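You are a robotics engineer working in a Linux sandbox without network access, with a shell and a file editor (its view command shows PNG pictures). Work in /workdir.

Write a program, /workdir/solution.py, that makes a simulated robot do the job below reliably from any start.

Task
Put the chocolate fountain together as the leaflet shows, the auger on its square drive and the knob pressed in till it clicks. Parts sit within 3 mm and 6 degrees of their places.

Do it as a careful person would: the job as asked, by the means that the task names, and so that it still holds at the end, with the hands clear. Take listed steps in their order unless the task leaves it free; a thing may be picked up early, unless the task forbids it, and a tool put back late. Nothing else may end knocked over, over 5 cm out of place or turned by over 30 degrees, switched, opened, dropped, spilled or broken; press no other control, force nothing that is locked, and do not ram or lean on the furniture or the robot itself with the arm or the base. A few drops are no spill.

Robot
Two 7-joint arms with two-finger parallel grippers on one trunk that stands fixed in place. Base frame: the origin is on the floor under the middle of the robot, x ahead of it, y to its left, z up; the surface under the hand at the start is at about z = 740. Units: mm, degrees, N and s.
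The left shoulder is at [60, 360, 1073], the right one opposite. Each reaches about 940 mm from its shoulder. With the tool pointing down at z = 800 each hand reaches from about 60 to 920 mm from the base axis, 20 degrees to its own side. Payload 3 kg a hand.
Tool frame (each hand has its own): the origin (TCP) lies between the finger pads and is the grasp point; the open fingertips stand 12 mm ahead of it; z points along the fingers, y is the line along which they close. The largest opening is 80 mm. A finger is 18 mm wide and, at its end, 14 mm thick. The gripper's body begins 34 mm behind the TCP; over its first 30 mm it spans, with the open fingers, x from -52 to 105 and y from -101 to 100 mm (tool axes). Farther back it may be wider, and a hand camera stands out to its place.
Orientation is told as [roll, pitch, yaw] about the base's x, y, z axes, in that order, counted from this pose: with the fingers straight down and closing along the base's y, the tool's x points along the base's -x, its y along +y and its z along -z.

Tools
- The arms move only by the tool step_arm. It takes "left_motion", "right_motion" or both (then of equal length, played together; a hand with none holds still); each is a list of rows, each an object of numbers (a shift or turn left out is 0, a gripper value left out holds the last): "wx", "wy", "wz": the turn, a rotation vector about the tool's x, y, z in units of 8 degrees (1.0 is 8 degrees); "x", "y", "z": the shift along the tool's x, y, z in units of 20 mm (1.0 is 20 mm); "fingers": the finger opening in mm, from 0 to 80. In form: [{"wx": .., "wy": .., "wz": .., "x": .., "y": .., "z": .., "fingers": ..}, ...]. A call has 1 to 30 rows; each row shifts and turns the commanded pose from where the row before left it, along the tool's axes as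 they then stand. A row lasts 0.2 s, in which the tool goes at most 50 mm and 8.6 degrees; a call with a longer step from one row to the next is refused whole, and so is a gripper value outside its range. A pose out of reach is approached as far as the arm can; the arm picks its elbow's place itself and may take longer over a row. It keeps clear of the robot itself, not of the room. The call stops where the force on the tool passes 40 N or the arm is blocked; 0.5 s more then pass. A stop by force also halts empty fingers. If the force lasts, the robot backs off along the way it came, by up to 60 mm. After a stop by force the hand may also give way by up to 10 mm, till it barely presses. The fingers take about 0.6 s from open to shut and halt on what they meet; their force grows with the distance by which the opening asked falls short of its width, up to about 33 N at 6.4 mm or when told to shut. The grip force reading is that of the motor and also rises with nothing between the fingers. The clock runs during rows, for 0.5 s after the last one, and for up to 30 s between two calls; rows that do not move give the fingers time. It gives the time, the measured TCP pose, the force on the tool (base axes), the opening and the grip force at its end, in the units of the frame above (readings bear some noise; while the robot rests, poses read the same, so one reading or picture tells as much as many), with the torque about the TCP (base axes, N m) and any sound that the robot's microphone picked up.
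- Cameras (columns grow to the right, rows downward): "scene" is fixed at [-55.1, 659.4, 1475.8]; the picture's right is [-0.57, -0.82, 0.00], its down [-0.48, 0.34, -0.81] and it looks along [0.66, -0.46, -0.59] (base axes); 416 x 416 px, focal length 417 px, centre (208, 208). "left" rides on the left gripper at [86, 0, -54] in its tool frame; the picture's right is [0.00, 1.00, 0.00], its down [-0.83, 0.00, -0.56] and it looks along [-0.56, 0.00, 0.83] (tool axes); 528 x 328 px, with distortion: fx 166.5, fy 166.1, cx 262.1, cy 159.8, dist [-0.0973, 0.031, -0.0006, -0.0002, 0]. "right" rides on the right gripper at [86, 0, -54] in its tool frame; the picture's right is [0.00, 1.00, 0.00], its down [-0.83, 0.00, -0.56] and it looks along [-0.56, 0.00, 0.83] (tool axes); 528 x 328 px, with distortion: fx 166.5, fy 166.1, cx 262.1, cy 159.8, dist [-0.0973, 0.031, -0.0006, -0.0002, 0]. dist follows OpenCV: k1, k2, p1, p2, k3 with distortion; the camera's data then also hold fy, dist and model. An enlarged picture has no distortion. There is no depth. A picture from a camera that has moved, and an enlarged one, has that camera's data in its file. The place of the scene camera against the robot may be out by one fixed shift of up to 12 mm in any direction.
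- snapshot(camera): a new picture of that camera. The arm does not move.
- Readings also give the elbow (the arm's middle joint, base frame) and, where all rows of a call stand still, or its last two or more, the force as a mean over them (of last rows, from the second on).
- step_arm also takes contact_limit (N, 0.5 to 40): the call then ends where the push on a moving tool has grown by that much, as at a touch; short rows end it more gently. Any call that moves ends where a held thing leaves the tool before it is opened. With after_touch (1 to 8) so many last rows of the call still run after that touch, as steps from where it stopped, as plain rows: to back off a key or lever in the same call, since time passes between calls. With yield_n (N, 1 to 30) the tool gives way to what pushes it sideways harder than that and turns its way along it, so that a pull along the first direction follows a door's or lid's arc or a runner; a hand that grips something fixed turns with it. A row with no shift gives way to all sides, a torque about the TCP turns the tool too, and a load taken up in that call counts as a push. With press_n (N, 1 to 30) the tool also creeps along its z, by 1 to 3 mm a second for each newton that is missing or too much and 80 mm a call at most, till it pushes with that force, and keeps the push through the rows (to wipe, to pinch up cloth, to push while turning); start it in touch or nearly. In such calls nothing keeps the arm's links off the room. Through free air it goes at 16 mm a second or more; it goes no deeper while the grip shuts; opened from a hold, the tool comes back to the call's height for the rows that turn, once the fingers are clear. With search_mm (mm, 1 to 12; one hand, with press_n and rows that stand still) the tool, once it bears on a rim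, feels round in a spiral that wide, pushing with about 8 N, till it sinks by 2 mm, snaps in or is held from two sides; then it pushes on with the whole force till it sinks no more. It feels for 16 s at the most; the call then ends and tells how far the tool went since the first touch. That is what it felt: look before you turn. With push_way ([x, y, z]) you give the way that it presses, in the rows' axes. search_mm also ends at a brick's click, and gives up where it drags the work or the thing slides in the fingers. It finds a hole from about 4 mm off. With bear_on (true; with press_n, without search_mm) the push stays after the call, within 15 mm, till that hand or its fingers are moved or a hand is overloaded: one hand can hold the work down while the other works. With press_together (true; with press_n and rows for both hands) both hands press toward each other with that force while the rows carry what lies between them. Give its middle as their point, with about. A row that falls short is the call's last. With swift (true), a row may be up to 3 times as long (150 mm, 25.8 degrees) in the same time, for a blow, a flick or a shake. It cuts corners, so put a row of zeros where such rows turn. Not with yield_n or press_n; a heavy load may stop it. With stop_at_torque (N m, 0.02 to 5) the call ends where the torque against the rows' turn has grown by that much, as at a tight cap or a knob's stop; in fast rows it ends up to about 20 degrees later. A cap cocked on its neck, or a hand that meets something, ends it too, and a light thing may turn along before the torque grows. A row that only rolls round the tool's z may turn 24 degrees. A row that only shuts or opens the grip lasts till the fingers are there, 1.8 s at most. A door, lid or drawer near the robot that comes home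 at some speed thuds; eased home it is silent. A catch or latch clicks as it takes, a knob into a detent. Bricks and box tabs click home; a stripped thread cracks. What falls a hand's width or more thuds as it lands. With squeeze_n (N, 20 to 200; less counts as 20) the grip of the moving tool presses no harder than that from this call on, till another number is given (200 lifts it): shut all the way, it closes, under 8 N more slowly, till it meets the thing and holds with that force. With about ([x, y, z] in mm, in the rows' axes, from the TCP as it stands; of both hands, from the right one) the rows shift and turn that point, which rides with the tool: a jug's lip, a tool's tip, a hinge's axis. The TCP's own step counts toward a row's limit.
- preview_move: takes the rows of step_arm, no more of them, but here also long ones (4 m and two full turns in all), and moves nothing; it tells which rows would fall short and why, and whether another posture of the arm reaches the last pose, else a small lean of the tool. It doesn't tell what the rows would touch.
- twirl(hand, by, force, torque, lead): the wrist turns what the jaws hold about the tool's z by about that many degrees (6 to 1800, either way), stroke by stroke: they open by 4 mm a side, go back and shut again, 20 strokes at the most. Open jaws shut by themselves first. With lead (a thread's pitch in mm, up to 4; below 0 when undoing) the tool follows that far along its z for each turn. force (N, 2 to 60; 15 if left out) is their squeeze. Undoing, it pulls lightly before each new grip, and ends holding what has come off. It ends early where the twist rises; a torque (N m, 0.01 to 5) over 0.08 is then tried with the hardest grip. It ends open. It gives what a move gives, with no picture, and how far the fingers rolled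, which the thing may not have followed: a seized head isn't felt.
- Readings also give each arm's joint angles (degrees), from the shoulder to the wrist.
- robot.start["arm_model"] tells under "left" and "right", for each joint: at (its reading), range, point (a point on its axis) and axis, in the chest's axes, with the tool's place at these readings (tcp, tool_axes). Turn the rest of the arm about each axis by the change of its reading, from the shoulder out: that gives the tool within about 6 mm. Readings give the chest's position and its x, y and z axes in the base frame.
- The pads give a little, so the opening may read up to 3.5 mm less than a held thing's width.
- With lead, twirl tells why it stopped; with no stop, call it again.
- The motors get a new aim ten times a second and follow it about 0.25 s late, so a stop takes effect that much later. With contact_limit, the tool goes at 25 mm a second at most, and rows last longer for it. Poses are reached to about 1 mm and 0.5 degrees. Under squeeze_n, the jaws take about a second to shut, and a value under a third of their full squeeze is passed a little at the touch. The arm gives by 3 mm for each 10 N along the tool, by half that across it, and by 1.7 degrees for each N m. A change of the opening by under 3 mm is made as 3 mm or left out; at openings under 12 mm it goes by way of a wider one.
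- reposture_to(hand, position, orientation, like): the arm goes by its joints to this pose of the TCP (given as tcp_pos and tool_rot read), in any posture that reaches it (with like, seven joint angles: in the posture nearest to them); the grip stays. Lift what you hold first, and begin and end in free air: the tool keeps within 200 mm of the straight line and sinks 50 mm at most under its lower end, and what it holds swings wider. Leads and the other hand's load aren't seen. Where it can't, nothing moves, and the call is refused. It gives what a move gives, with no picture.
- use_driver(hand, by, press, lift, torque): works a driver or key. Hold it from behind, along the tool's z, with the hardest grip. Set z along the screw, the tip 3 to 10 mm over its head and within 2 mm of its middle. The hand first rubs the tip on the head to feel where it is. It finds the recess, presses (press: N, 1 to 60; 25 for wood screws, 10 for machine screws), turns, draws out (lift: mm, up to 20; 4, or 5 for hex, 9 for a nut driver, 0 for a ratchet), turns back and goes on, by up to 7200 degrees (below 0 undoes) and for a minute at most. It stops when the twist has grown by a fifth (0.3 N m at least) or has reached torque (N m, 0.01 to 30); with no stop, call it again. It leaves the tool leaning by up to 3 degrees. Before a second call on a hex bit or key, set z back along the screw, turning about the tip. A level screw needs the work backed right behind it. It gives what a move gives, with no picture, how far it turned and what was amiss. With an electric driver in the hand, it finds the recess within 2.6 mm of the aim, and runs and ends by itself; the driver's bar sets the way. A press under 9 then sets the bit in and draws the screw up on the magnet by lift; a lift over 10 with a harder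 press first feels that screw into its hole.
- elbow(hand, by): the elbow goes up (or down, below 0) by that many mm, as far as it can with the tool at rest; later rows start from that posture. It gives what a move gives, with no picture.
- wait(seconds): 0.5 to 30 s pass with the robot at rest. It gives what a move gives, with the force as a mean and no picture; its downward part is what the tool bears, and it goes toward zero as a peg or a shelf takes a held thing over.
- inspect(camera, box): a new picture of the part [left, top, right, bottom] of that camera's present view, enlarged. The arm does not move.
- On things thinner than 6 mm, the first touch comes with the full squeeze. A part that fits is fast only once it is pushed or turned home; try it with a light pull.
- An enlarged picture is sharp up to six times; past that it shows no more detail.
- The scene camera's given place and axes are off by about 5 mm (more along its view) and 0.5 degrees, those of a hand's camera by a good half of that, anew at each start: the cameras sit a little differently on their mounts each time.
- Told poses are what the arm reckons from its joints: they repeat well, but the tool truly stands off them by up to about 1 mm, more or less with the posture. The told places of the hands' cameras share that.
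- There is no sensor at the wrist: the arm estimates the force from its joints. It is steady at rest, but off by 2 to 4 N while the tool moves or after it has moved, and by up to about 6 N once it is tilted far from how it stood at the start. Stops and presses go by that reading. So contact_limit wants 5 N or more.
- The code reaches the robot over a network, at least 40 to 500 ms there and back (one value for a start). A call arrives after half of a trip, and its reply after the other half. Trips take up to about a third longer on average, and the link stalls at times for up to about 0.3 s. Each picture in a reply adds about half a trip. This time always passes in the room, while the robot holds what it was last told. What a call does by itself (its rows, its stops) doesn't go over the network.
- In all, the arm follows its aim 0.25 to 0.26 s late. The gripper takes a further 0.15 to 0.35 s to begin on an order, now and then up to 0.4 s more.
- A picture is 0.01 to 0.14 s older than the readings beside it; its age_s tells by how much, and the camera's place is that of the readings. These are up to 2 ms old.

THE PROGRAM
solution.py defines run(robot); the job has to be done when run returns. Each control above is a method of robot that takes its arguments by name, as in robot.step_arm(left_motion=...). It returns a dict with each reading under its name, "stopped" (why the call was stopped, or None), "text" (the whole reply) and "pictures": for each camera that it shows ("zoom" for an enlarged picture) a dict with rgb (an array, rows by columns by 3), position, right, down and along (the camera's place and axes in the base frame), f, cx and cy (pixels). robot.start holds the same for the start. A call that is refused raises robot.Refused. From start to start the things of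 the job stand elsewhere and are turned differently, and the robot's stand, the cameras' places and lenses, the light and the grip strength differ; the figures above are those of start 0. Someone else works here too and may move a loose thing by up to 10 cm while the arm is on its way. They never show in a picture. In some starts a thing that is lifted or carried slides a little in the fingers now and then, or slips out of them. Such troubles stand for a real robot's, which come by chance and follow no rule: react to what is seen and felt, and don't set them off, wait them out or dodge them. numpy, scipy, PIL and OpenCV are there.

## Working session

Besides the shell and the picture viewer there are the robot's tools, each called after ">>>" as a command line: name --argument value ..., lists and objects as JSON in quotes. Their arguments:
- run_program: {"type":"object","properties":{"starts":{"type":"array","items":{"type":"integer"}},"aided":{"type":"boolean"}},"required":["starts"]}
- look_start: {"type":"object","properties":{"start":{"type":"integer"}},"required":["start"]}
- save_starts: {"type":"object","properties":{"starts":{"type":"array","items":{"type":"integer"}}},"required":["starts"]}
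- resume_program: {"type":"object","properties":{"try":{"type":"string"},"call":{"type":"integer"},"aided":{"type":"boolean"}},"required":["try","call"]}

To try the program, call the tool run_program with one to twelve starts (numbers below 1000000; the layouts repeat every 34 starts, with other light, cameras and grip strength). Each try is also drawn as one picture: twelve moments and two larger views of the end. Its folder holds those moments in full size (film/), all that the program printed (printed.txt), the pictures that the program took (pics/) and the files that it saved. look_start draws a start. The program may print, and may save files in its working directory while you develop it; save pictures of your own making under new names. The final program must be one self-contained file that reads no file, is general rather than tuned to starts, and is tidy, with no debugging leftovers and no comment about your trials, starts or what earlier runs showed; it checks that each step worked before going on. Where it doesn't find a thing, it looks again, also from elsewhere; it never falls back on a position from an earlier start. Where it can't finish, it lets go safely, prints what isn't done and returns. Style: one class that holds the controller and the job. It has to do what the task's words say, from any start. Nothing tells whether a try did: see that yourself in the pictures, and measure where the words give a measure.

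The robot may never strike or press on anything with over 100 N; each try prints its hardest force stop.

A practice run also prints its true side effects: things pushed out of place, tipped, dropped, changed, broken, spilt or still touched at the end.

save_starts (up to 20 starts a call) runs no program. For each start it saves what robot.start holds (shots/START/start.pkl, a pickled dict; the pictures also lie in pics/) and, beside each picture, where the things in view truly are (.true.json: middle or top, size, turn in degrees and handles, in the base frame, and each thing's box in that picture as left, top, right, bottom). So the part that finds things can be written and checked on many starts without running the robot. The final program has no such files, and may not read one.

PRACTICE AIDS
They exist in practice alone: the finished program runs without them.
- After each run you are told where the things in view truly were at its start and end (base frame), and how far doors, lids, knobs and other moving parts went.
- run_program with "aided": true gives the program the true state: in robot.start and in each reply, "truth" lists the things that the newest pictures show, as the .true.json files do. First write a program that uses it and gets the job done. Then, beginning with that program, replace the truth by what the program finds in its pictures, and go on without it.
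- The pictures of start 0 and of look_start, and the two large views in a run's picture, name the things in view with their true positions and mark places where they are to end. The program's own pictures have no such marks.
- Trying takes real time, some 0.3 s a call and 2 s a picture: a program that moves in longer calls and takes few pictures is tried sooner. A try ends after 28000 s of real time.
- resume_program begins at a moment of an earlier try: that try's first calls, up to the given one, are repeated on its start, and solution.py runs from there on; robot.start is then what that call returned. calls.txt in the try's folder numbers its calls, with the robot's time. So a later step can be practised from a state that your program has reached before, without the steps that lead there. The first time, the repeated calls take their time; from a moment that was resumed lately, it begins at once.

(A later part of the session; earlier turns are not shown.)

```bash
cd /workdir && cat src/c_vis.py src/d_mot.py
```

```text
    # ---- pictures ----

    @staticmethod
    def camera_frame(picture):
        u, _, vt = np.linalg.svd(np.stack([picture[axis] for axis in ("right", "down", "along")], 1))
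        frame = frame_at(picture["position"])
        frame[:3, :3] = u @ vt
        return frame

    @staticmethod
    def project(view, points):
        x, y, z = np.moveaxis(local(view["frame"], points), -1, 0)
        z = np.maximum(z, 1.0)
        x, y = x / z, y / z
        if view.get("dist") is not None:
            k1, k2, p1, p2, _ = view["dist"]
            square = np.minimum(x * x + y * y, 6.0)
            bulge = 1 + square * (k1 + k2 * square)
            x, y = (x * bulge + 2 * p1 * x * y + p2 * (square + 2 * x * x),
                    y * bulge + 2 * p2 * x * y + p1 * (square + 2 * y * y))
        return np.stack([view["cx"] - 0.5 + view["f"] * x, view["cy"] - 0.5 + view.get("fy", view["f"]) * y], -1)

    def develop(self, hand, picture):
        """A picture with its true camera frame and its colour gradients."""
        told = self.camera_frame(picture)
        view = dict(picture, told=told, frame=told @ self.trim[hand], hand=hand,
                    tool=self.tool(hand), opening=self.opening(hand))
        view["tone"] = 16 * np.sqrt(picture["rgb"].astype(np.float32) + 4)
        smooth = cv2.GaussianBlur(view["tone"], (0, 0), 1.0)
        view["slope"] = [cv2.Sobel(smooth, cv2.CV_32F, dx, 1 - dx) / 8 for dx in (1, 0)]
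        view["noise"] = max(0.8, 3 * float(np.median(np.abs(view["slope"][0]))))
        return view

    def wide_view(self, hand):
        return self.develop(hand, self.robot.snapshot(camera=hand)["pictures"][hand])

    def close_view(self, hand, points, margin):
        """An enlarged picture that holds the points and margin mm around them, or None."""
        lens = self.lens_at(hand, self.pose(hand))
        around = np.vstack([np.eye(3)[:2], -np.eye(3)[:2]]) * margin
        pixels = self.project(lens, (points[:, None] + around).reshape(-1, 3))
        size = np.array(lens["rgb"].shape[1::-1])
        middle = (pixels.min(0) + pixels.max(0)) / 2
        half = np.maximum(np.ptp(pixels, axis=0) / 2 + 2, size / 12)
        low, high = np.clip(middle - half, 0, size).astype(int), np.clip(middle + half, 0, size).astype(int)
        if (high - low).min() < 20:
            return None
        reply = self.robot.inspect(camera=hand, box=[int(v) for v in (*low, *high)])
        return self.develop(hand, reply["pictures"]["zoom"])

    def outline(self, name, eye):
        """A thing's edges from an eye in its frame: rows of point, tangent, outward step and colour."""
        def edge(points, outward, colour):
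            outward, colour = (np.broadcast_to(v, points.shape) for v in (outward, colour))
            return np.hstack([points, unit(np.gradient(points, axis=0)), outward, colour])

        if name == "leaflet":
            slope = np.array([np.tan(LEAFLET_LEAN), 0, 1]) * LEAFLET_TOP
            ends = np.array([[0, -LEAFLET_HALF, 1], [0, LEAFLET_HALF, 1]])
            return np.vstack([edge(np.linspace(*ends, 22), [-1, 0, 0], BRIGHT_IN)] +
                             [edge(np.linspace(end, end + 0.3 * slope, 16), unit(end), BRIGHT_IN) for end in ends])
        shape, edges = SHAPES[name], []
        bearing, away = np.arctan2(eye[1], eye[0]), np.hypot(eye[0], eye[1])

        def spokes(turn):
            return np.stack([np.cos(turn), np.sin(turn), np.zeros_like(turn)], -1)

        for radius, z, colour in shape.get("rings", ()):
            out = spokes(np.linspace(0, 2 * np.pi, int(np.clip(2.5 * radius, 28, 72)), endpoint=False))
            edges.append(edge(radius * out + z * UP, out, colour))
        for half, z, colour in shape.get("squares", ()):
            for out in spokes(np.arange(4) * np.pi / 2):
                across = np.linspace(-0.85, 0.85, 14)[:, None] * np.cross(UP, out)
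                edges.append(edge(half * (out + across) + z * UP, out, colour))
        for radius, low, high, colour in shape.get("walls", ()):
            if away > 1.2 * radius:
                heights = np.linspace(low + 1, high - 1, int(np.clip((high - low) / 1.3, 6, 16)))[:, None]
                for out in spokes(bearing + np.array([-1, 1]) * np.arccos(radius / away)):
                    edges.append(edge(radius * out + heights * UP, out, colour))
        if shape.get("helix"):
            turn = np.radians(np.arange(-2460, 0, 12.0))
            out = spokes(turn)
            flight = edge(10 * out + (136.2 + 15 * turn[:, None] / (2 * np.pi)) * UP, out, ANY)
            edges.append(flight[np.abs(np.cos(turn - bearing)) < 0.6])
        edges = np.vstack(edges)
        return self.silhouette(name, edges, eye) if "silhouette" in shape else edges

    def silhouette(self, name, edges, eye):
        """Those edges that have the thing on one side only, with its colour against the ground."""
        rays = unit(edges[:, :3] - eye)
        side = unit(np.cross(rays, edges[:, 3:6]))
        line = edges[:, None, :3] + np.arange(-45, 45, 1.0)[:, None] * rays[:, None]
        plus, minus = (self.distance(name, np.eye(4), line + step * side[:, None]).min(1) for step in (1, -1))
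        edges[:, 6:9], edges[:, 9:] = side * np.sign(plus - minus)[:, None], SHAPES[name]["silhouette"]
        return edges[np.maximum(plus, minus) > 0.7]

    def in_sight(self, view, points, solids):
        """Which points neither the solids nor the hand's own fingers hide."""
        rays = view["frame"][:3, 3] - points
        steps = np.r_[np.arange(1.2, 30, 1.2), np.arange(30, 260, 3.0)]
        length = np.linalg.norm(rays, axis=1, keepdims=True)
        samples = points[:, None] + rays[:, None] * np.minimum(steps / length, 0.9)[..., None]
        clear = np.ones(len(points), bool)
        for name, frame in solids.items():
            clear &= self.distance(name, frame, samples).min(1) > -0.45
        near = points[:, None] + rays[:, None] * (1 - np.minimum(np.arange(60, 150, 3.0) / length, 1))[..., None]
        x, y, z = np.moveaxis(local(view["tool"], near), -1, 0)
        side = np.abs(y) - view["opening"] / 2
        finger = (np.abs(x) < 11) & (z < 13.5) & (side > np.where(z > -9, -1, 6)) & (side < np.where(z > -9, 16, 28))
        palm = (np.abs(x) < 22) & (z < -33) & (np.abs(y) < 105)
        pixels = self.project(view, points)
        inside = ((pixels > 4) & (pixels < np.array(view["rgb"].shape[1::-1]) - 5)).all(1)
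        return clear & inside & ~(finger | palm).any(1)

    def solids(self, view, name, frame):
        """The thing at this frame, with all else that could stand before it."""
        solids = {other: at for other, at in self.place.items() if other in self.stack or not self.astray(other)}
        if name in self.stack and name in solids:
            solids.update({other: shifted(solids[other], (frame - solids[name])[:3, 3] * [1, 1, 0]) for other in self.stack})
        if view["hand"] in self.held:
            load, grip = self.load(view["hand"])
            solids[load] = view["tool"] @ grip
        solids[name] = frame
        if name == "leaflet":
            del solids[name]
        eye, middle = view["frame"][:2, 3], frame[:2, 3]
        reach = np.linalg.norm(eye - middle) + 170
        return {other: at for other, at in solids.items() if other == "leaflet"
                or np.linalg.norm(at[:2, 3] - eye) + np.linalg.norm(at[:2, 3] - middle) < reach + 90}

    def edges(self, name, frame, view):
        """The visible edge points with pixel, outward normal in the picture and colour."""
        rows = self.outline(name, local(frame, view["frame"][:3, 3]))
        points = carry(frame, rows[:, :3])
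        keep = self.in_sight(view, points, self.solids(view, name, frame))
        rows, points = rows[keep], points[keep]
        pixels = self.project(view, points)
        tangent, outward = (self.project(view, points + 0.1 * rows[:, k:k + 3] @ frame[:3, :3].T) - pixels
                            for k in (3, 6))
        normals = unit(tangent[:, ::-1] * [1, -1])
        normals *= np.where((normals * outward).sum(1, keepdims=True) < 0, -1, 1)
        return points, pixels, normals, rows[:, 9:]

    @staticmethod
    def contrast(view, pixels, normals, colours):
        """How strongly the picture changes across each edge at the pixels (samples, edges, 2)."""
        spots = np.ascontiguousarray(pixels, np.float32)
        dx, dy = (cv2.remap(slope, spots, None, cv2.INTER_LINEAR) for slope in view["slope"])
        nx, ny, colours = (v.astype(np.float32) for v in (normals[:, :1], normals[:, 1:], colours))
        across, along = dx * nx + dy * ny, dx * ny - dy * nx
        strength = np.where(colours.any(1), (across * colours).sum(-1), np.sqrt((across ** 2).mean(-1)))
        return np.maximum(strength - 0.7 * np.sqrt((along ** 2).mean(-1)), 0)

    def scan(self, name, views, frame, shifts):
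        """How well the thing's edges match at each shift of the frame, from 0 to 1."""
        total, count = np.zeros(len(shifts)), 0
        for view in views:
            points, _, normals, colours = self.edges(name, frame, view)
            keep = slice(None, None, 1 + len(points) // 110)
            if len(points):
                pixels = self.project(view, points[keep] + shifts[:, None])
                strength = self.contrast(view, pixels, normals[keep], colours[keep])
                total += (strength / (strength + 3 * view["noise"])).sum(1)
                count += strength.shape[1]
        return total / max(count, 25)

    def refine(self, name, views, frame, freedom, pivot=None):
        """Draw the frame onto the edges; gives it with the share of edge points that were met.

        freedom is how far it may be off, along and about the axes of the frame pivot.
        """
        pivot = frame_at(frame[:3, 3]) if pivot is None else pivot
        first, change, quality = frame, np.zeros(6), 0.0
        for window in (5.0, 3.5, 2.5, 2.5, 2.5):
            slopes, misses, met, count = [], [], 0, 0
            for view in views:
                points, pixels, normals, colours = self.edges(name, frame, view)
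                if not len(points):
                    continue
                pull = np.stack([((self.project(view, points + 0.1 * axis) - pixels) * normals).sum(1) * 10
                                 for axis in pivot[:3, :3].T], 1)
                scale = max(1.0, 0.25 * float(np.median(np.linalg.norm(pull, axis=1))))
                steps = np.linspace(-window, window, 41) * scale
                strength = self.contrast(view, pixels + steps[:, None, None] * normals, normals, colours)
                peak = (strength >= np.roll(strength, 1, 0)) & (strength > np.roll(strength, -1, 0))
                peak[[0, -1]] = False
                worth = peak * strength * np.exp(-(steps[:, None] / (window * scale)) ** 2)
                found = worth.max(0) > view["noise"]
                miss = steps[worth.argmax(0)]
                rows = np.hstack([pull, np.radians(np.cross(local(pivot, points), pull))])
                slopes.append(rows[found] / scale)
                misses.append(miss[found] / scale)
                met += (found & (np.abs(miss) < 1.1 * scale)).sum()
                count += len(points)
            if sum(map(len, misses)) < 12:
                return first, 0.0
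            slopes, misses = np.vstack(slopes), np.concatenate(misses)
            prior, step = np.diag(1 / np.square(freedom)), np.zeros(6)
            for _ in range(6):
                weight = 40 / len(misses) / (1 + ((misses - slopes @ step) / (0.3 * window)) ** 2) ** 2
                step = np.linalg.solve(slopes.T @ (weight[:, None] * slopes) + prior,
                                       slopes.T @ (weight * misses) - prior @ change)
            change += step
            frame = pivot @ frame_at(change[:3], *change[:2:-1]) @ np.linalg.inv(pivot) @ first
            quality = met / max(count, 40)
        return frame, quality

    def seek(self, name, views, frames, reach, freedom, axes=None, pivot=None):
        """The best fit within reach of any of the frames, searching along two axes (x and y if None)."""
        view, axes = views[0], np.eye(3)[:2] if axes is None else axes
        middle = carry(frames[0], self.outline(name, local(frames[0], view["frame"][:3, 3]))[:, :3].mean(0))
        stride = max(2.2 * np.linalg.norm(middle - view["frame"][:3, 3]) / view["f"], reach / 28)
        line = np.arange(-(reach // stride), reach // stride + 1) * stride
        shifts = np.array(list(itertools.product(line, line))) @ axes
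        trials = []
        for frame in frames:
            score = self.scan(name, views, frame, shifts)
            trials.append((score.max(), shifted(frame, shifts[score.argmax()])))
        trials.sort(key=lambda trial: -trial[0])
        fits = [self.refine(name, views, frame, freedom, pivot) for _, frame in trials[:6]]
        return max(fits, key=lambda fit: 0.3 * fit[1] + self.scan(name, views, fit[0], np.zeros((1, 3)))[0])

    def darkness(self, name, frame, view):
        """The share of a thing's outline that is in sight and has it darker than all around."""
        points, pixels, normals, _ = self.edges(name, frame, view)
        if len(points) < 12:
            return 0.0
        per_mm = view["f"] / np.linalg.norm(points.mean(0) - view["frame"][:3, 3])
        grey = cv2.GaussianBlur(view["rgb"].mean(2).astype(np.float32), (0, 0), 0.5 * per_mm)
        inside, outside = (cv2.remap(grey, np.float32(pixels + step * per_mm * normals)[None], None,
                                     cv2.INTER_LINEAR, borderMode=cv2.BORDER_REPLICATE)[0] for step in (-2, 4))
        dark = (inside < 0.9 * outside) & (inside < 0.8 * np.median(outside))
        return dark.sum() / len(self.outline(name, local(frame, view["frame"][:3, 3])))

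    def sweep(self, name, view):
        """Places on the table where a wide picture shows the thing's marks, best first, with scores."""
        shape, cell = SHAPES[name], 2.0
        xs = np.arange(250, 1120, cell)
        ys = view["frame"][1, 3] + np.arange(-400, 400, cell)
        grid = np.stack(np.meshgrid(xs, ys, indexing="ij"), -1)
        total = np.zeros(grid.shape[:2], np.float32)
        for radius, z, colour in shape["marks"]:
            pixels = self.project(view, np.dstack([grid, np.full(total.shape, TABLE + self.level(name) + z)])).astype(np.float32)
            plane = cv2.remap(view["tone"], pixels, None, cv2.INTER_LINEAR, borderMode=cv2.BORDER_REPLICATE)
            blur = shape.get("blur", 1.5)
            plane = cv2.GaussianBlur(plane @ np.float32(colour if any(colour) else DARK_IN), (0, 0), blur / cell)
            dx, dy = (cv2.Sobel(plane, cv2.CV_32F, 1 - k, k) / 8 for k in (1, 0))
            for turn in np.linspace(0, 2 * np.pi, 24, endpoint=False):
                c, s = np.float32([np.cos(turn), np.sin(turn)])
                across = dx * c + dy * s if any(colour) else np.abs(dx * c + dy * s)
                strength = np.maximum(across - 0.5 * np.abs(dx * s - dy * c), 0)
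                slide = np.float32([[1, 0, -radius * s / cell], [0, 1, -radius * c / cell]])
                total += cv2.warpAffine(strength / (strength + 3), slide, total.shape[::-1])
        total /= 24 * len(shape["marks"])
        peaks = np.argwhere((total == cv2.dilate(total, np.ones((21, 21), np.uint8))) & (total > 0.15))
        return sorted(((float(total[i, j]), np.r_[grid[i, j], TABLE]) for i, j in peaks), key=lambda p: -p[0])

    # ---- readings and moves ----

    def pose(self, hand):
        roll, pitch, yaw = self.reading[hand + "_tool_rot"]
        return np.r_[self.reading[hand + "_tcp_pos"], roll, pitch, self.yaw[hand] + wrap(yaw - self.yaw[hand])]

    def tool(self, hand):
        return tool_frame(self.pose(hand))

    def opening(self, hand):
        return self.reading[hand + "_grip_width"]

    def command(self, hand, rows, **options):
        """Play the rows; gives why they stopped early, or None."""
        self.reading = self.robot.step_arm(**{hand + "_motion": rows}, **options)
        self.yaw[hand] = self.pose(hand)[5]
        heard = [line for line in self.reading["text"].splitlines() if "heard" in line]
        self.clicked |= any("snap" in line or "click" in line for line in heard)
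        if hand in self.held and (self.opening(hand) < self.held[hand]["width"] - 5
                                  or "left the tool" in (self.reading["stopped"] or "")):
            name = self.let_go(hand)
            self.lost.add(name)
            raise RuntimeError(f"the {name} slipped out of the fingers")
        return self.reading["stopped"]

    def let_go(self, hand):
        """Note the load as resting under the hand; gives its name."""
        held = self.held.pop(hand)
        self.keep(held["name"], self.tool(hand) @ held["grip"])
        return held["name"]

    def fingers(self, hand, opening):
        self.command(hand, [{"fingers": float(min(opening, OPEN))}, {}, {}])

    def glide(self, hand, goal, stride=40.0, **options):
        """Move straight to a pose; gives why it stopped early, or None."""
        poses = self.path([self.pose(hand), goal], stride, 7.0)
        for leg in np.array_split(poses, -(-len(poses) // 24)):
            frames = tool_frames(np.vstack([self.pose(hand), leg]))
            steps = np.linalg.inv(frames[:-1]) @ frames[1:]
            turns = Rotation.from_matrix(steps[:, :3, :3]).as_rotvec(degrees=True)
            rows = [dict(zip(("x", "y", "z", "wx", "wy", "wz"), map(float, numbers)))
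                    for numbers in np.hstack([steps[:, :3, 3] / 20, turns / 8])]
            stopped = self.command(hand, rows + [{}], **options)
            if stopped:
                return stopped
        return None

    def move(self, hand, goal, stride=40.0, **options):
        """Move straight through free air, and make sure of having arrived."""
        for _ in range(3):
            stopped = self.glide(hand, goal, stride, **options)
            if stopped:
                raise RuntimeError(f"the {hand} arm was stopped: {stopped}")
            miss = np.abs(self.pose(hand) - goal)
            if miss[:3].max() < 4 and miss[3:].max() < 2:
                return
        raise RuntimeError(f"the {hand} arm fell short")

    def settle(self, hand, goal, tolerance, tip=(0, 0, 0)):
        """Move to a pose near by, and trim it till the tool's point tip is in place."""
        if np.abs(self.pose(hand) - goal).max() > 1.5:
            self.move(hand, goal, 15.0)
        for _ in range(4):
            miss = carry(tool_frame(goal), tip) - carry(self.tool(hand), tip)
            if np.linalg.norm(miss[:2]) < tolerance and abs(miss[2]) < 1:
                break
            self.move(hand, moved(self.pose(hand), 0.8 * miss))

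    def rise(self, hand, height):
        self.move(hand, moved(self.pose(hand), height * UP), 15.0)

    def retreat(self, hand):
        """Go straight up above all that stands on the table, drawing the arm in where it must."""
        pose = self.pose(hand)
        lowest = carry(self.tool(hand), self.skin(*self.load(hand)))[:, 2].min() if hand in self.held else pose[2]
        inward = unit(np.r_[self.shoulder[hand][:2] - pose[:2], 0])
        for pull in range(0, 200, 20):
            goal = moved(pose, max(1020 - lowest, 0) * UP + pull * inward)
            if self.posture(hand, goal)[2][0] > 0:
                return self.move(hand, goal, 25.0)
        return self.rise(hand, 50)

    def load(self, hand):
        return (self.held[hand]["name"], self.held[hand]["grip"]) if hand in self.held else None

    def route(self, hand, goal):
        """Corners of a short and roomy way to the goal, by way of poses higher up, or None."""
        start = self.pose(hand)
        scale = np.array([1, 1, 1, 3, 3, 3])

        def gaps(poses):
            return self.room(hand, poses, self.opening(hand), self.load(hand), far=self.pose(OTHER[hand]))

        ends, top, nodes = gaps([start, goal]), max(start[2], goal[2]), []
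        if ends[1] < 1:
            return None
        for end in (start, goal, (start + goal) / 2):
            inward = unit(self.shoulder[hand][:2] - end[:2])
            heights = [end[2] + 45, top, top + 60, max(top + 120, 980), max(top + 120, 1090)]
            nodes += [np.r_[end[:2] + pull * inward, height, tilt * end[3:5], end[5]]
                      for height, pull, tilt in itertools.product(heights, (0, 110), (0, 1))]
        nodes = np.unique(np.round(nodes), axis=0)
        nodes = np.vstack([start, goal, nodes[gaps(nodes) > 8]])
        cost = np.linalg.norm((nodes[:, None] - nodes) * scale, axis=-1) + 80
        tried = set()
        while True:
            length, before = dijkstra(cost, indices=0, return_predecessors=True)
            if length[1] == np.inf:
                return None
            way = [1]
            while way[0]:
                way.insert(0, before[way[0]])
            if tried >= set(zip(way, way[1:])):
                return nodes[way[1:]]
            for leg in set(zip(way, way[1:])) - tried:
                poses = self.path(nodes[list(leg)])
                near = np.min([gap - 3 + 0.25 * np.linalg.norm(poses[:, :3] - end[:3], axis=1)
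                               for gap, end in zip(ends, (start, goal))], axis=0)
                found = gaps(poses)
                blocked = (found < np.minimum(near, 8)).any()
                cost[leg] += np.inf if blocked else 20 * max((np.minimum(near, 35) - found).max(), 0)
                tried.add(leg)

    def travel(self, hand, goal):
        way = self.route(hand, goal)
        if way is None:
            raise RuntimeError(f"no free way for the {hand} arm")
        for corner in way:
            if np.abs(corner - self.pose(hand)).max() > 2:
                self.move(hand, corner, 30.0 if hand in self.held else 45.0)

    def park(self, hand):
        if np.abs(PARK[hand] - self.pose(hand)).max() > 20:
            self.travel(hand, PARK[hand])
```

```bash
cd /workdir && cat src/e_look.py src/f_plan.py
```

```text
    # ---- finding things ----

    def lens_at(self, hand, pose):
        """What the hand's camera would be at this pose."""
        tool = tool_frame(pose)
        return dict(self.lens[hand], frame=tool @ self.mount[hand] @ self.trim[hand], hand=hand, tool=tool,
                    opening=self.opening(hand))

    def measure(self, hand, name, frames, reach, freedom, **search):
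        """Fit a thing near any of the frames in a new enlarged picture; gives its frame, or None."""
        lens = self.lens_at(hand, self.pose(hand))
        points = np.vstack([self.edges(name, frame, lens)[0] for frame in frames[::1 + len(frames) // 5]])
        view = self.close_view(hand, points, reach + 3) if len(points) > 15 else None
        if view is None:
            return None
        frame, quality = self.seek(name, [view], frames, reach, freedom, **search)
        if quality < SHAPES[name].get("enough", 0.55):
            return None
        self.proof[name] = view
        return frame

    def locate(self, hand, name, point, reach):
        """Fit a thing that rests on the table near the point, and keep its place."""
        turns = SHAPES[name].get("turns", [0])
        sure = hand in self.calibrated
        freedom = [4, 4, 0.2 if sure else 5, 0.01, 0.01, 10 if len(turns) > 1 else 0.01]
        frames = [shifted(resting(name, point, yaw), self.level(name) * UP) for yaw in turns]
        frame = self.measure(hand, name, frames, reach, freedom)
        if frame is None or name == "knob" and self.darkness(name, frame, self.proof[name]) < 0.65:
            return False
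        self.keep(name, frame)
        return True

    def keep(self, name, frame):
        """Note a thing's place on the table, and that of what stands on it."""
        self.lost -= set(self.stack) if name in self.stack else {name}
        if name in self.stack:
            self.restack(frame[:2, 3])
        elif name == "knob":
            self.place[name] = resting(name, middle_of(name, frame), heading(-frame[:3, 2]))
        else:
            last = heading(self.place.get(name, frame)[:3, 0])
            self.place[name] = resting(name, frame[:3, 3], last + wrap(heading(frame[:3, 0]) - last, 90))
        if "auger" in name and "auger" not in self.stack and "auger" not in [held["name"] for held in self.held.values()]:
            self.place["auger"] = shifted(self.place["auger stand"], 22 * UP)

    def astray(self, name):
        """Whether the thing, or what it stands on, has to be found again."""
        return bool(self.lost & set(self.stack if name in self.stack else [name, GROUND.get(name)]))

    def restack(self, axis):
        """Note the fountain, as far as it is built, as standing on this axis."""
        for name in self.stack:
            self.place[name] = frame_at([*axis, TABLE + self.level(name)], self.turned.get(name, 0))

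    def level(self, name):
        return STEPS[name]["seat"] if name in STEPS and name in self.stack else 0

    def vacant(self, name, point):
        """Whether the thing could stand at the point without being inside another."""
        for other, frame in self.place.items():
            if other == "leaflet":
                if self.distance(other, frame, point[None])[0] < 0:
                    return False
            elif other != name and not self.astray(other) and (np.linalg.norm((middle_of(other, frame) - point)[:2])
                                                               < 0.7 * (radius_of(name) + radius_of(other))):
                return False
        return True

    def spot(self, hand, names):
        """Look for the things in a wide picture, and confirm each in an enlarged one."""
        view = self.wide_view(hand)
        if not self.calibrated:
            self.spot_leaflet(view)
        for name in names:
            guesses = [point for score, point in self.sweep(name, view)
                       if score > 0.3 and abs(point[1] - view["frame"][1, 3]) < 290 and self.vacant(name, point)]
            any(self.locate(hand, name, point, 16) for point in guesses[:4 if name == "knob" else 2])

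    def spot_leaflet(self, view):
        """Keep the best match so far of the leaflet's foot and sides, within the arms' reach."""
        tiles = [frame_at([x, view["frame"][1, 3] + y, TABLE]) for x in range(740, 1000, 105)
                 for y in range(-210, 211, 105)]
        frame, quality = self.seek("leaflet", [view], tiles, 55, [9, 9, 5, 0.01, 0.01, 3])
        if quality > self.leaflet_match:
            self.place["leaflet"] = resting("leaflet", frame[:3, 3], heading(frame[:3, 0]))
            self.leaflet_match = quality

    def survey(self, names, needed):
        """Look from one station after another till the needed things among the names are found."""
        stations = [(640, 140, 1050, 12), (640, 400, 1050, 12), (730, 270, 1090, 0), (520, 270, 1050, 12),
                    (730, 40, 1090, 0), (700, 500, 1090, 0), (480, 20, 1050, 20)]
        for number, (x, y, z, pitch) in enumerate(stations):
            for hand in sorted(set(SIDE) - set(self.held), key=lambda h: -abs(self.pose(h)[1])):
                missing = [name for name in names if name in self.lost]
                if not set(missing) & set(needed) and (self.calibrated or number > (1 if self.leaflet_match > 0.75 else 3)):
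                    return
                goal = np.array([x, y * SIDE[hand], z, 0, pitch, 0], float)
                if self.route(hand, goal) is None:
                    self.park(OTHER[hand])
                if self.route(hand, goal) is not None:
                    self.travel(hand, goal)
                    self.spot(hand, missing)
        missing = [name for name in needed if name in self.lost]
        if missing:
            raise RuntimeError("can't find the " + ", ".join(missing))

    def vantage(self, hand, point, back, yaw):
        """A roomy pose that has the point about back mm ahead of the fingers, turned near yaw."""
        poses, costs = [], []
        for turn, pitch, more in itertools.product(range(-180, 180, 15), (0, -15, 15, -30, 30), (0, 35, 80)):
            tool = frame_at(point, yaw + turn, pitch) @ DOWN @ frame_at(-(back + more) * UP)
            poses.append(self.pose_for(hand, tool))
            costs.append(abs(poses[-1][5] - yaw) + 1.5 * abs(pitch) + 0.8 * more)
        gaps = self.room(hand, poses, self.opening(hand), self.load(hand))
        if gaps.max() < 10:
            raise RuntimeError(f"the {hand} arm has no room to look")
        return poses[int(np.argmin(costs + 8 * np.maximum(25 - gaps, 0) + 1000 * (gaps < 10)))]

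    def calibrate(self, hand):
        """Find how the camera sits on the hand, from views of the base's ring from several sides."""
        self.park(OTHER[hand])
        sights, spread = [], np.array([4, 4, 6, 0.35, 0.35, 0.35])

        def misses(x):
            trim = frame_at(x[:3], *x[3:6])
            seen = np.array([carry(told @ trim, point) for told, point in sights])
            return np.r_[((seen - [*x[6:], TABLE + 58]) / [0.3, 0.3, 0.4]).ravel(), x[:6] / spread]

        for back, turn in ((190, 70), (55, 70), (55, -10), (190, -60), (55, -100), (90, -170)):
            ring = carry(self.place["base"], 58 * UP)
            self.travel(hand, self.vantage(hand, ring, back, self.azimuth(hand, ring) + turn * SIDE[hand]))
            lens = self.lens_at(hand, self.pose(hand))["frame"]
            depths = [0] if sights else [-8, -4, 0, 4, 8]
            frames = [shifted(self.place["base"], depth * unit(ring - lens[:3, 3])) for depth in depths]
            frame = self.measure(hand, "base", frames, 12, [6, 6, 6, 0.01, 0.01, 0.01])
            if frame is None:
                continue
            view = self.proof["base"]
            sights.append((view["told"], local(view["frame"], carry(frame, 58 * UP))))
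            fit = least_squares(misses, np.r_[np.zeros(6), ring[:2]], loss="soft_l1", f_scale=2.0)
            self.trim[hand] = frame_at(fit.x[:3], *fit.x[3:6])
            self.restack(fit.x[6:])
        if len(sights) < 4 or np.abs(fit.fun).max() > 8:
            raise RuntimeError(f"the {hand} camera's views of the base disagree")
        self.calibrated.add(hand)
        for name, view in list(self.proof.items()):
            if view["hand"] == hand and name not in self.stack and name in self.place:
                view["frame"] = view["told"] @ self.trim[hand]
                frame, quality = self.seek(name, [view], [self.place[name]], 10, [4, 4, 0.2, 0.01, 0.01, 3])
                if quality > SHAPES[name].get("enough", 0.55):
                    self.keep(name, frame)

    # ---- planning a grip ----

    def grips(self, name, pitch, final):
        """Tool frames that take the thing at this pitch, each with the thing's width and a cost.

        Only a final grip has to serve for putting the thing on.
        """
        frame, step = self.place[name], STEPS[name]
        depth = 6 * np.cos(np.radians(pitch)) + 9 * abs(np.sin(np.radians(pitch)))
        if name != "knob":
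            point = carry(frame, (step["tip"] + depth) * UP)
            return [(frame_at(point, yaw) @ frame_at([short * np.sign(pitch), 0, 0], 0, pitch) @ GRIP, step["width"], short)
                    for yaw in range(-180, 180, 15) for short in ([0] if final else [0, 7])]
        choices = [(KNOB_HOLD, 0, 0)] if final else itertools.product((16, 23, 30), range(-180, 180, 15), (0, -8, 8))
        grips, radius, height = [], *np.array(SHAPES[name]["profile"]).T
        for along, skew, roll in choices:
            sin, cos = np.sin(np.radians(skew)), abs(np.cos(np.radians(skew)))
            sides = np.r_[(height - along) * -sin - radius * cos, (height - along) * -sin + radius * cos]
            width = np.ptp(sides)
            over = 2 + depth + (width / 2 + 19) * abs(np.sin(np.radians(roll)))
            level = frame_at([*carry(frame, along * UP)[:2], TABLE + over], heading(frame[:3, 2]) + skew)
            tool = level @ frame_at([0, sides.min() + width / 2, 0], 0, pitch, roll) @ GRIP
            cost = 0.3 * abs(wrap(skew, 90)) + 3 * abs(sin) + 0.4 * abs(roll) + 0.3 * abs(along - 23)
            grips.append((tool, round(width), 0 if final else cost))
        return grips

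    def best_pick(self, hand, name, pitch, final=True):
        """The roomiest way for this hand to take the thing at this pitch, or None."""
        picks = []
        for (tool, width, cost), spare in itertools.product(self.grips(name, pitch, final), STEPS[name].get("spares", [18])):
            pose, opening = self.pose_for(hand, tool), min(width + spare, OPEN)
            gap = self.room(hand, pose, opening, skip=[name], floor=20)[0]
            if gap > 2:
                above = [moved(pose, height * UP) for height in (12, 25, 45, LOOK)]
                gap = min(gap, self.room(hand, above, opening, skip=[name], floor=20).min(), self.room(hand, above[-1])[0] + 1)
            if gap > 2:
                merit = min(gap, 22) + 0.3 * spare - 0.25 * abs(pitch) - cost - self.strain(hand, pose)
                picks.append(dict(name=name, hand=hand, pose=pose, width=width, narrowest=STEPS[name]["width"],
                                  merit=merit, opening=opening, gap=gap, grip=np.linalg.inv(tool) @ self.place[name]))
        return max(picks, key=lambda pick: pick["merit"], default=None)

    def strain(self, hand, pose):
        """A cost for joints near their limits and a twisted wrist."""
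        return 0.35 * max(30 - self.posture(hand, pose)[2][0], 0) + 0.03 * abs(pose[5] - self.azimuth(hand, pose))

    def best_put(self, hand, name, grip, width):
        """The best yaw in which to put the part on, with the height over its seat where it is let go."""
        step, best = STEPS[name], None
        heights = np.r_[0:12:2, 12:step["entry"] - step["seat"] + HOVER + 8:4.0]
        yaws = self.turned["base"] + np.arange(0, 360, 90) if name == "auger" else range(0, 360, 15)
        for yaw in yaws:
            pose = self.pose_for(hand, self.seat(name, yaw) @ np.linalg.inv(grip))
            gaps = self.room(hand, np.array([moved(pose, height * UP) for height in heights]), width + RELEASE)
            gaps = np.minimum.accumulate(gaps[::-1])[::-1]
            low = int(np.argmax(gaps > 1.5))
            if gaps[low] > 1.5 and heights[low] <= step.get("slides", 0):
                around = self.room(hand, moved(pose, heights[low] * UP), OPEN, skip=self.stack)[0]
                merit = min(around, 25) - self.strain(hand, moved(pose, heights[-1] * UP))
                if best is None or merit > best["merit"]:
                    best = dict(yaw=yaw, slide=heights[low], merit=merit)
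        return best

    def seat(self, name, yaw):
        return frame_at([*self.place["base"][:2, 3], TABLE + STEPS[name]["seat"]], yaw)

    def plan(self, name, puts=None):
        """The best grip that serves both to take the part and to put it on, or None."""
        plans, puts = [], {} if puts is None else puts
        for hand, pitch in itertools.product(SIDE, STEPS[name].get("pitches", PITCHES)):
            pick = puts.get((hand, pitch), True) and self.best_pick(hand, name, pitch)
            if pick and (hand, pitch) not in puts:
                puts[hand, pitch] = self.best_put(hand, name, pick["grip"], pick["width"])
            if pick and puts[hand, pitch]:
                plans.append(dict(pick, merit=pick["merit"] + puts[hand, pitch]["merit"]))
        return max(plans, key=lambda plan: plan["merit"], default=None)

    def plan_shift(self, name):
        """The best grip by which to shift the part on the table, or None."""
        picks = [self.best_pick(hand, name, pitch, final=False) for hand in SIDE for pitch in PITCHES]
        return max(filter(None, picks), key=lambda pick: pick["merit"], default=None)

    def free_spot(self, hand):
        """A pose that sets the load down where it can then be taken for the fountain."""
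        name, grip = self.load(hand)
        if name in GROUND:
            stand = shifted(self.place[GROUND[name]], 22 * UP)
            poses = [self.pose_for(hand, stand @ frame_at([0, 0, 0], turn) @ np.linalg.inv(grip)) for turn in range(0, 360, 90)]
            return poses[int(np.argmax(self.room(hand, poses)))]
        spots = np.array([(x, y, TABLE + 10) for x in range(360, 760, 40) for y in range(-440, 441, 40)], float)
        clear = np.min([self.distance(other, frame, spots, "hull", radius_of(name))
                        for other, frame in self.place.items()], axis=0)
        worth = np.minimum(clear, 120) - np.linalg.norm(spots - self.pose(hand)[:3], axis=1) / 8
        best, puts = (-np.inf, None), {}
        for number in [k for k in np.argsort(-worth) if clear[k] > 35][:60]:
            plan = None
            for yaw in range(0, 360, 30):
                frame = resting(name, spots[number], yaw)
                pose = self.pose_for(hand, frame @ np.linalg.inv(grip))
                if self.room(hand, [pose, moved(pose, LOOK * UP)], floor=20).min() < 10:
                    continue
                if name == "knob" or plan is None:
                    self.place[name] = frame
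                    plan = self.plan(name, puts) or dict(merit=-100)
                    del self.place[name]
                best = max(best, (plan["merit"] - self.strain(hand, pose), pose), key=lambda choice: choice[0])
            if best[0] > 30:
                break
        if best[1] is None:
            raise RuntimeError(f"no place to set the {name} down")
        return best[1]
```

```bash
cd /workdir && cat src/g_job.py src/h_top.py; cat build.sh; cat dbg.py 2>/dev/null || ls src
```

```text
    # ---- taking a part ----

    def find_again(self, hand, name):
        """Look for a thing that is not where it was: first from here, then from the stations."""
        self.lost.add(name)
        if hand not in self.held:
            self.spot(hand, [name])
        if name in self.lost:
            self.retreat(hand)
            if hand in self.held:
                self.park(hand)
            self.survey([name], [name])

    def approach(self, name, planner):
        """Bring a hand over the part and measure it from there; gives the plan, or None if there is none."""
        ground = GROUND.get(name, name)
        for _ in range(5):
            plan = planner(name)
            if plan is None:
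                return None
            hand, before = plan["hand"], self.place[name]
            self.park(OTHER[hand])
            self.travel(hand, moved(plan["pose"], LOOK * UP))
            if not self.locate(hand, ground, middle_of(ground, self.place[ground]), 10):
                self.find_again(hand, ground)
                continue
            tool = self.place[name] @ np.linalg.inv(before) @ tool_frame(plan["pose"])
            pose = self.pose_for(hand, tool)
            if np.linalg.norm(pose[:3] - plan["pose"][:3]) < 5 and abs(pose[5] - plan["pose"][5]) < 12:
                return dict(plan, pose=pose)
        raise RuntimeError(f"can't get a steady view of the {name}")

    def pick(self, plan):
        name, hand, pose = plan["name"], plan["hand"], plan["pose"]
        self.fingers(hand, plan["opening"])
        self.settle(hand, moved(pose, 30 * UP), 1.0)
        touched = self.glide(hand, pose, 4.0, contact_limit=8)
        if self.pose(hand)[2] > pose[2] + 3:
            self.rise(hand, 30)
            raise RuntimeError(f"the fingers met something on their way to the {name}")
        if not touched:
            self.settle(hand, np.r_[pose[:2], self.pose(hand)[2], pose[3:]], 1.0)
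        if name == "auger":
            quarters = [self.place[name] @ frame_at([0, 0, 0], turn) for turn in (0, 90, 180, 270)]
            frame = self.measure(hand, name, quarters, 1.5, [1, 1, 0.2, 0.01, 0.01, 0.01])
            if frame is None:
                raise RuntimeError("can't make out the auger")
            self.place[name][:3, :3] = frame[:3, :3]
        self.fingers(hand, 0)
        if not plan["narrowest"] - 5 < self.opening(hand) < plan["width"] + 3:
            self.fingers(hand, plan["opening"])
            self.rise(hand, 30)
            raise RuntimeError(f"the fingers missed the {name}")
        grip = np.linalg.inv(self.tool(hand)) @ self.place.pop(name)
        grip = shifted(grip, [0, -middle_of(name, grip)[1], 0])
        self.held[hand] = dict(name=name, grip=grip, width=self.opening(hand))
        self.move(hand, moved(self.pose(hand), 40 * UP), 8.0)

    def regard(self, hand):
        """Measure how the part lies in the fingers."""
        name, grip = self.load(hand)
        tool = self.tool(hand)
        frames = [tool @ frame_at([0, 0, 6], 0, swing) @ frame_at([0, 0, -6]) @ grip for swing in range(-12, 13, 3)]
        frame = self.measure(hand, name, frames, 6, [2, 0.3, 2, 0.7, 4, 0.01], axes=tool[:3, :3].T[::2], pivot=tool)
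        if frame is None:
            raise RuntimeError(f"can't make out the {name} in the fingers")
        self.held[hand]["grip"] = np.linalg.inv(tool) @ frame

    def set_down(self, hand):
        """Lower the load onto a free spot of the table, or the auger onto its stand, and let go."""
        name, width = self.held[hand]["name"], self.held[hand]["width"]
        self.park(OTHER[hand])
        pose = self.free_spot(hand)
        self.travel(hand, moved(pose, 50 * UP))
        self.settle(hand, moved(pose, 26 * UP), 0.6 if name in GROUND else 2.0)
        self.glide(hand, moved(pose, -8 * UP), 3.0, contact_limit=6)
        self.let_go(hand)
        self.fingers(hand, width + RELEASE)
        self.rise(hand, LOOK)

    # ---- putting it on ----

    def aim_frame(self, name):
        return self.place["base" if name == "drive" else name]

    def peek(self, hand, name, hover):
        """Measure the fountain's axis by one of its parts, from where the load doesn't hide it."""
        frame = self.aim_frame(name)
        shifts = [(0, 0, up) for up in (0, 25)] + [
            (reach * np.cos(turn), reach * np.sin(turn), up) for reach in (35, 70, 110, 160) for up in (0, 25)
            for turn in np.radians(hover[5] + np.arange(0, 360, 45))]
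        poses = np.array([moved(hover, shift) for shift in shifts])
        gaps = self.room(hand, poses, self.opening(hand), self.load(hand))
        seen = np.array([len(self.edges(name, frame, self.lens_at(hand, pose))[0]) if gap > 12 else 0
                         for pose, gap in zip(poses, gaps)])
        merit = seen / max(seen.max(), 1) - np.linalg.norm(shifts, axis=1) / 400 - (seen == 0)
        self.travel(hand, poses[int(np.argmax(merit))])
        turns = range(-8, 9, 4) if name == "drive" else [0]
        frames = [frame @ frame_at([0, 0, 0], turn) for turn in turns]
        frame = self.measure(hand, name, frames, 7, [3, 3, 0.3, 0.01, 0.01, 5 if name == "drive" else 0.01])
        if frame is None:
            self.find_again(hand, "basin" if "basin" in self.stack else "base")
            raise RuntimeError(f"the {name} wasn't where it had been")
        if name == "drive":
            self.turned["base"] = heading(frame[:3, 0])
        self.restack(frame[:2, 3])

    def seated_pose(self, hand, near):
        """The pose that holds the load upright on its seat, turned as little as can be from the pose near."""
        name, grip = self.load(hand)
        yaw = heading((tool_frame(near) @ grip)[:3, 0])
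        if name == "auger":
            yaw += wrap(self.turned["base"] - yaw, 90)
        return self.pose_for(hand, self.seat(name, yaw) @ np.linalg.inv(grip))

    def height(self, hand):
        """How far the load's foot is over its seat."""
        name, grip = self.load(hand)
        return (self.tool(hand) @ grip)[2, 3] - TABLE - STEPS[name]["seat"]

    def put(self, hand):
        name, width = self.held[hand]["name"], self.held[hand]["width"]
        step = STEPS[name]
        rise = step["entry"] - step["seat"]
        self.park(OTHER[hand])
        self.regard(hand)
        grip = self.held[hand]["grip"]
        put = self.best_put(hand, name, grip, width)
        if put is None:
            raise RuntimeError(f"the {name} can't be put on as it is held")
        goal = self.pose_for(hand, self.seat(name, put["yaw"]) @ np.linalg.inv(grip))
        self.peek(hand, step["onto"], moved(goal, (rise + HOVER) * UP))
        self.travel(hand, moved(self.seated_pose(hand, goal), (rise + HOVER) * UP))
        self.regard(hand)
        goal = self.seated_pose(hand, goal)
        self.settle(hand, moved(goal, (rise + 6) * UP), 0.5, self.held[hand]["grip"][:3, 3])
        self.clicked = False
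        self.lower(hand, put["slide"])
        self.turned[name] = heading((self.tool(hand) @ self.held.pop(hand)["grip"])[:3, 0])
        self.stack.append(name)
        self.restack(self.place["base"][:2, 3])
        self.fingers(hand, width + RELEASE + 2)
        self.rise(hand, 45)
        self.fingers(hand, OPEN)

    def lower(self, hand, slide):
        """Lower the load till it is home, or slide mm over it; where it catches, feel for the way in."""
        name = self.held[hand]["name"]
        for feel in (False, True):
            if feel:
                way = [float(v) for v in -self.tool(hand)[2, :3]]
                self.command(hand, [{}, {}], press_n=8, search_mm=4, push_way=way)
            if self.height(hand) > slide + 3:
                self.glide(hand, moved(self.pose(hand), ((slide or -3) - self.height(hand)) * UP), 3.0, contact_limit=7)
            short = self.height(hand)
            if short < slide + 3:
                return
        self.rise(hand, STEPS[name]["entry"] - STEPS[name]["seat"] + HOVER - short)
        raise RuntimeError(f"the {name} caught {short:.0f} mm over its seat")

    def sight(self, hand, name):
        """The frame of a part on the fountain, seen from here or else from other sides, or None."""
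        seat = self.seat(name, self.turned.get(name, 0))
        top = carry(seat, max(z for _, z in SHAPES[name]["profile"]) * UP)
        for turn in (None, -50, 50):
            if turn:
                self.travel(hand, self.vantage(hand, top, 70, self.azimuth(hand, top) + turn))
            for height in (0, 6):
                frame = self.measure(hand, name, [shifted(seat, height * UP)], 4, [2, 2, 3, 2, 2, 0.01])
                if frame is not None:
                    return frame
        return None

    def check(self, hand, name):
        """Make sure that the part sits home; if it doesn't, it counts as not put on."""
        frame = self.sight(hand, name)
        if frame is None or np.linalg.norm((frame - self.place[name])[:3, 3]) > 3 or lean(frame) > 4:
            raise RuntimeError(f"the {name} doesn't sit home")

    def find_drive(self, hand):
        """Measure how the square drive is turned."""
        frames = [frame_at(self.place["base"][:3, 3], yaw) for yaw in SHAPES["drive"]["turns"]]
        frame = self.measure(hand, "drive", frames, 2, [1, 1, 0.3, 0.01, 0.01, 5])
        if frame is None:
            raise RuntimeError("can't make out the drive")
        self.turned["base"] = heading(frame[:3, 0])
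        self.restack(frame[:2, 3])

    def press_knob(self, hand):
        """Press on the knob with shut fingers, harder step by step, till it clicks."""
        top = carry(self.place["knob"], 39 * UP)
        self.travel(hand, self.vantage(hand, top, 55, self.pose(hand)[5]))
        frame = self.measure(hand, "knob", [self.place["knob"]], 4, [2, 2, 2, 2, 2, 0.01])
        if frame is None or lean(frame) > 8:
            raise RuntimeError("the knob doesn't stand in the crown")
        top = carry(frame, 39 * UP)
        self.fingers(hand, 0)
        pose = self.pose(hand)
        touch = frame_at(top, pose[5], pose[4]) @ DOWN @ frame_at([8 * np.sign(pose[4].round(-1)), 0, -12])
        touch = self.pose_for(hand, touch)
        self.settle(hand, moved(touch, 8 * UP), 0.7)
        idle = self.reading[hand + "_ft_force"][2]
        self.glide(hand, moved(touch, -4 * UP), 1.5, contact_limit=5)
        while not self.clicked and self.reading[hand + "_ft_force"][2] - idle < 33 and self.pose(hand)[2] > touch[2] - 6:
            if self.glide(hand, moved(self.pose(hand), -1.5 * UP)):
                break
        self.rise(hand, 50)
        self.fingers(hand, OPEN)
        if not self.clicked:
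            raise RuntimeError("the knob didn't click")

    # ---- the job ----

    def prepare(self):
        """Find everything, and calibrate both cameras on the base."""
        self.survey(SOUGHT, [name for name in SOUGHT if name != "tub"])
        for hand in sorted(set(SIDE) - self.calibrated, reverse=True):
            try:
                self.calibrate(hand)
            except RuntimeError:
                self.find_again(hand, "base")
                raise
        self.find_drive(min(SIDE, key=lambda h: np.linalg.norm(self.pose(h)[:3] - self.place["base"][:3, 3])))

    def active(self):
        """The hand that holds something, or else the one that is at work."""
        return max(SIDE, key=lambda hand: (hand in self.held, np.abs(self.pose(hand) - PARK[hand]).max()))

    def fetch(self, name):
        """Take a part by a grip that serves to put it on, by way of a better place if need be."""
        if self.astray(name):
            hand = self.active()
            self.fingers(hand, OPEN)
            self.rise(hand, 45)
            self.lost.discard(name)
            self.find_again(hand, GROUND.get(name, name))
        plan = self.approach(name, self.plan)
        if plan is None:
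            plan = self.approach(name, self.plan_shift)
            if plan is None:
                raise RuntimeError(f"no room to take the {name}")
            self.pick(plan)
            self.set_down(plan["hand"])
            plan = self.approach(name, self.plan)
            if plan is None:
                raise RuntimeError(f"no grip brings the {name} onto the fountain")
        self.pick(plan)

    def fit(self, name):
        """One step of the leaflet, taken up from wherever an earlier attempt left it."""
        if self.held:
            held = self.held[self.active()]
            held["failures"] = held.get("failures", 0) + 1
            if held["failures"] > 1:
                self.set_down(self.active())
        if name not in self.stack:
            if not self.held:
                self.fetch(name)
            self.put(self.active())
        if name == "knob" and not self.clicked:
            self.press_knob(self.active())
        self.check(self.active(), name)

    def attempt(self, step, *arguments, times=7):
        """Run a step till it works; gives whether it did."""
        for _ in range(times):
            try:
                step(*arguments)
                return True
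            except (RuntimeError, self.robot.Refused) as trouble:
                print(f"Trouble: {trouble}")
        return False

    def withdraw(self, hand):
        """Set down what the hand still holds, and take it out of the way."""
        if hand in self.held:
            self.set_down(hand)
        if self.route(hand, PARK[hand]) is None:
            self.retreat(hand)
        self.park(hand)

    def build(self):
        left = list(STEPS)
        if self.attempt(self.prepare, times=3):
            while left and self.attempt(self.fit, left[0]):
                left.pop(0)
        for hand in (self.active(), OTHER[self.active()]):
            self.attempt(self.withdraw, hand, times=3)
        print("Not done: " + ", ".join(left) + " not in place." if left else "The fountain is put together.")
#!/bin/bash
# usage: build.sh [mainfile]  (dev build with logging)
cd /workdir; cat src/*.py dbg.py ${1:-m_all.py} > solution.py; python3 -c "import ast;ast.parse(open('solution.py').read())"


import pickle as _pk, time as _tm, json as _js, traceback as _tb
np.set_printoptions(suppress=True, linewidth=200, precision=1)
_TAKEN = set(); _LOG = []; _TRUTH = {}; _LINES = []
_NM = {'fountain base':'base','fountain basin':'basin','fountain column':'column','large fountain tier':'large tier','middle fountain tier':'middle tier','small fountain tier':'small tier','fountain crown':'crown','crown knob':'knob','chocolate drops tub':'tub'}
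def _say(*a):
    _LINES.append(' '.join(str(x) for x in a))
    with open('log.txt', 'a') as f: f.write(_LINES[-1] + '\n')
class _Spy:
    def __init__(s, r): s.r = r; s.start = r.start; s.Refused = r.Refused; s.n = 0; s.see(r.start); s.clock = 0
    def see(s, rep):
        for t in rep.get('truth') or []:
            n = _NM.get(t['name'], t['name']); o = _TRUTH.get(n); _TRUTH[n] = t
            if o and n not in _TAKEN and np.linalg.norm(np.subtract(o['centre'], t['centre'])) > 3:
                _say('MOVED', n, o['centre'], '->', t['centre'], 'last seen at call', o.get('n'), 'now', s.n); print('MOVED', n, 'call', s.n)
            t['n'] = s.n
    def __getattr__(s, k):
        def call(**kw):
            s.n += 1
            rep = getattr(s.r, k)(**kw); s.see(rep); s.clock = rep.get('clock', s.clock)
            if k == 'step_arm':
                h = 'left' if 'left_motion' in kw else 'right'
                o = {a: b for a, b in kw.items() if 'motion' not in a}
                with open('replies.txt','a') as f: f.write(f'#{s.n} ' + str([x for x in rep if 'left' not in x and 'right' not in x]) + ' '.join(l for l in rep['text'].split('\n') if not l.startswith(('left_','right_','chest'))) [:600] + '\n')
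                snd = [l for l in rep['text'].split('\n') if any(w in l.lower() for w in ('sound', 'click', 'thud', 'hear', 'felt', 'search', 'sank'))]
                _say(f"   #{s.n} t{s.clock:.0f} {h[0]} n{len(kw[h+'_motion'])}", np.array(rep[h+'_tcp_pos']), np.array(rep[h+'_tool_rot']), 'F', np.array(rep[h+'_ft_force']), 'w', rep[h+'_grip_width'], o or '', ('STOP ' + rep['stopped'][:18] + rep['stopped'][30:75]) if rep['stopped'] else '', *snd)
            return rep
        return call
def _wrap(name):
    f = getattr(Fountain, name)
    def g(self, *a, **k):
        _say('>>', name, *[x for x in a if isinstance(x, str)])
        try: return f(self, *a, **k)
        except RuntimeError as e:
            if not getattr(e, 'said', 0): _say('!!', name, e); e.said = 1
            raise
    setattr(Fountain, name, g)
for _n in ('survey', 'calibrate', 'pick', 'put', 'set_down', 'press_knob', 'recover', 'check', 'park', 'find_again', 'fit'):
    if hasattr(Fountain, _n): _wrap(_n)
_seek = Fountain.seek
def _seek2(self, name, views, frames, reach, freedom, **k):
    t = _tm.process_time()
    F, q = _seek(self, name, views, frames, reach, freedom, **k)
    v = views[0]; tr = _TRUTH.get(name); ex = ''
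    m = middle_of(name, F) if name in SHAPES else F[:3, 3]
    if tr: ex = f"truth d{m - np.array(tr['centre'])} yaw {tr.get('yaw')} tilt {tr.get('tilt')}"
    _say(f"  #{self.robot.n} seek {name} {v['hand'][0]} q{q:.2f}", F[:3, 3], f"lean {lean(F):.1f} yaw {heading(-F[:3,2]) if lean(F)>45 else heading(F[:3,0]):.1f} d", F[:3, 3] - frames[len(frames)//2][:3, 3], ex, f"{_tm.process_time()-t:.1f}s")
    _LOG.append(dict(n=self.robot.n, name=name, view={a: b for a, b in v.items() if a not in ('rgb', 'tone', 'slope')}, frames=frames, reach=reach, freedom=freedom, k=k, F=F, q=q, place=dict(self.place), held={a: dict(b) for a, b in self.held.items()}, truth=tr))
    return F, q
Fountain.seek = _seek2
_pick = Fountain.pick
def _pick2(self, p):
    _say('PLAN', p['name'], p['hand'], p['pose'], 'merit %.0f gap %.0f' % (p['merit'], p['gap']), p['width'])
    _TAKEN.add(p['name']); return _pick(self, p)
Fountain.pick = _pick2
def _dump(c):
    _pk.dump(dict(log=_LOG, state={k: v for k, v in c.__dict__.items() if k in ('trim', 'place', 'stack', 'calibrated', 'turned', 'held', 'lost')}, truth=_TRUTH), open('log.pkl', 'wb'))
def run(robot):
    c = Fountain(_Spy(robot))
    try: _main(c)
    except Exception:
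        _say(_tb.format_exc()); print(_tb.format_exc()[-130:])
    finally: _dump(c)
    print('clock', round(c.robot.clock), 'calls', c.robot.n, 'cpu', round(_tm.process_time()), 'stack', len(c.stack), 'click', c.clicked)
```

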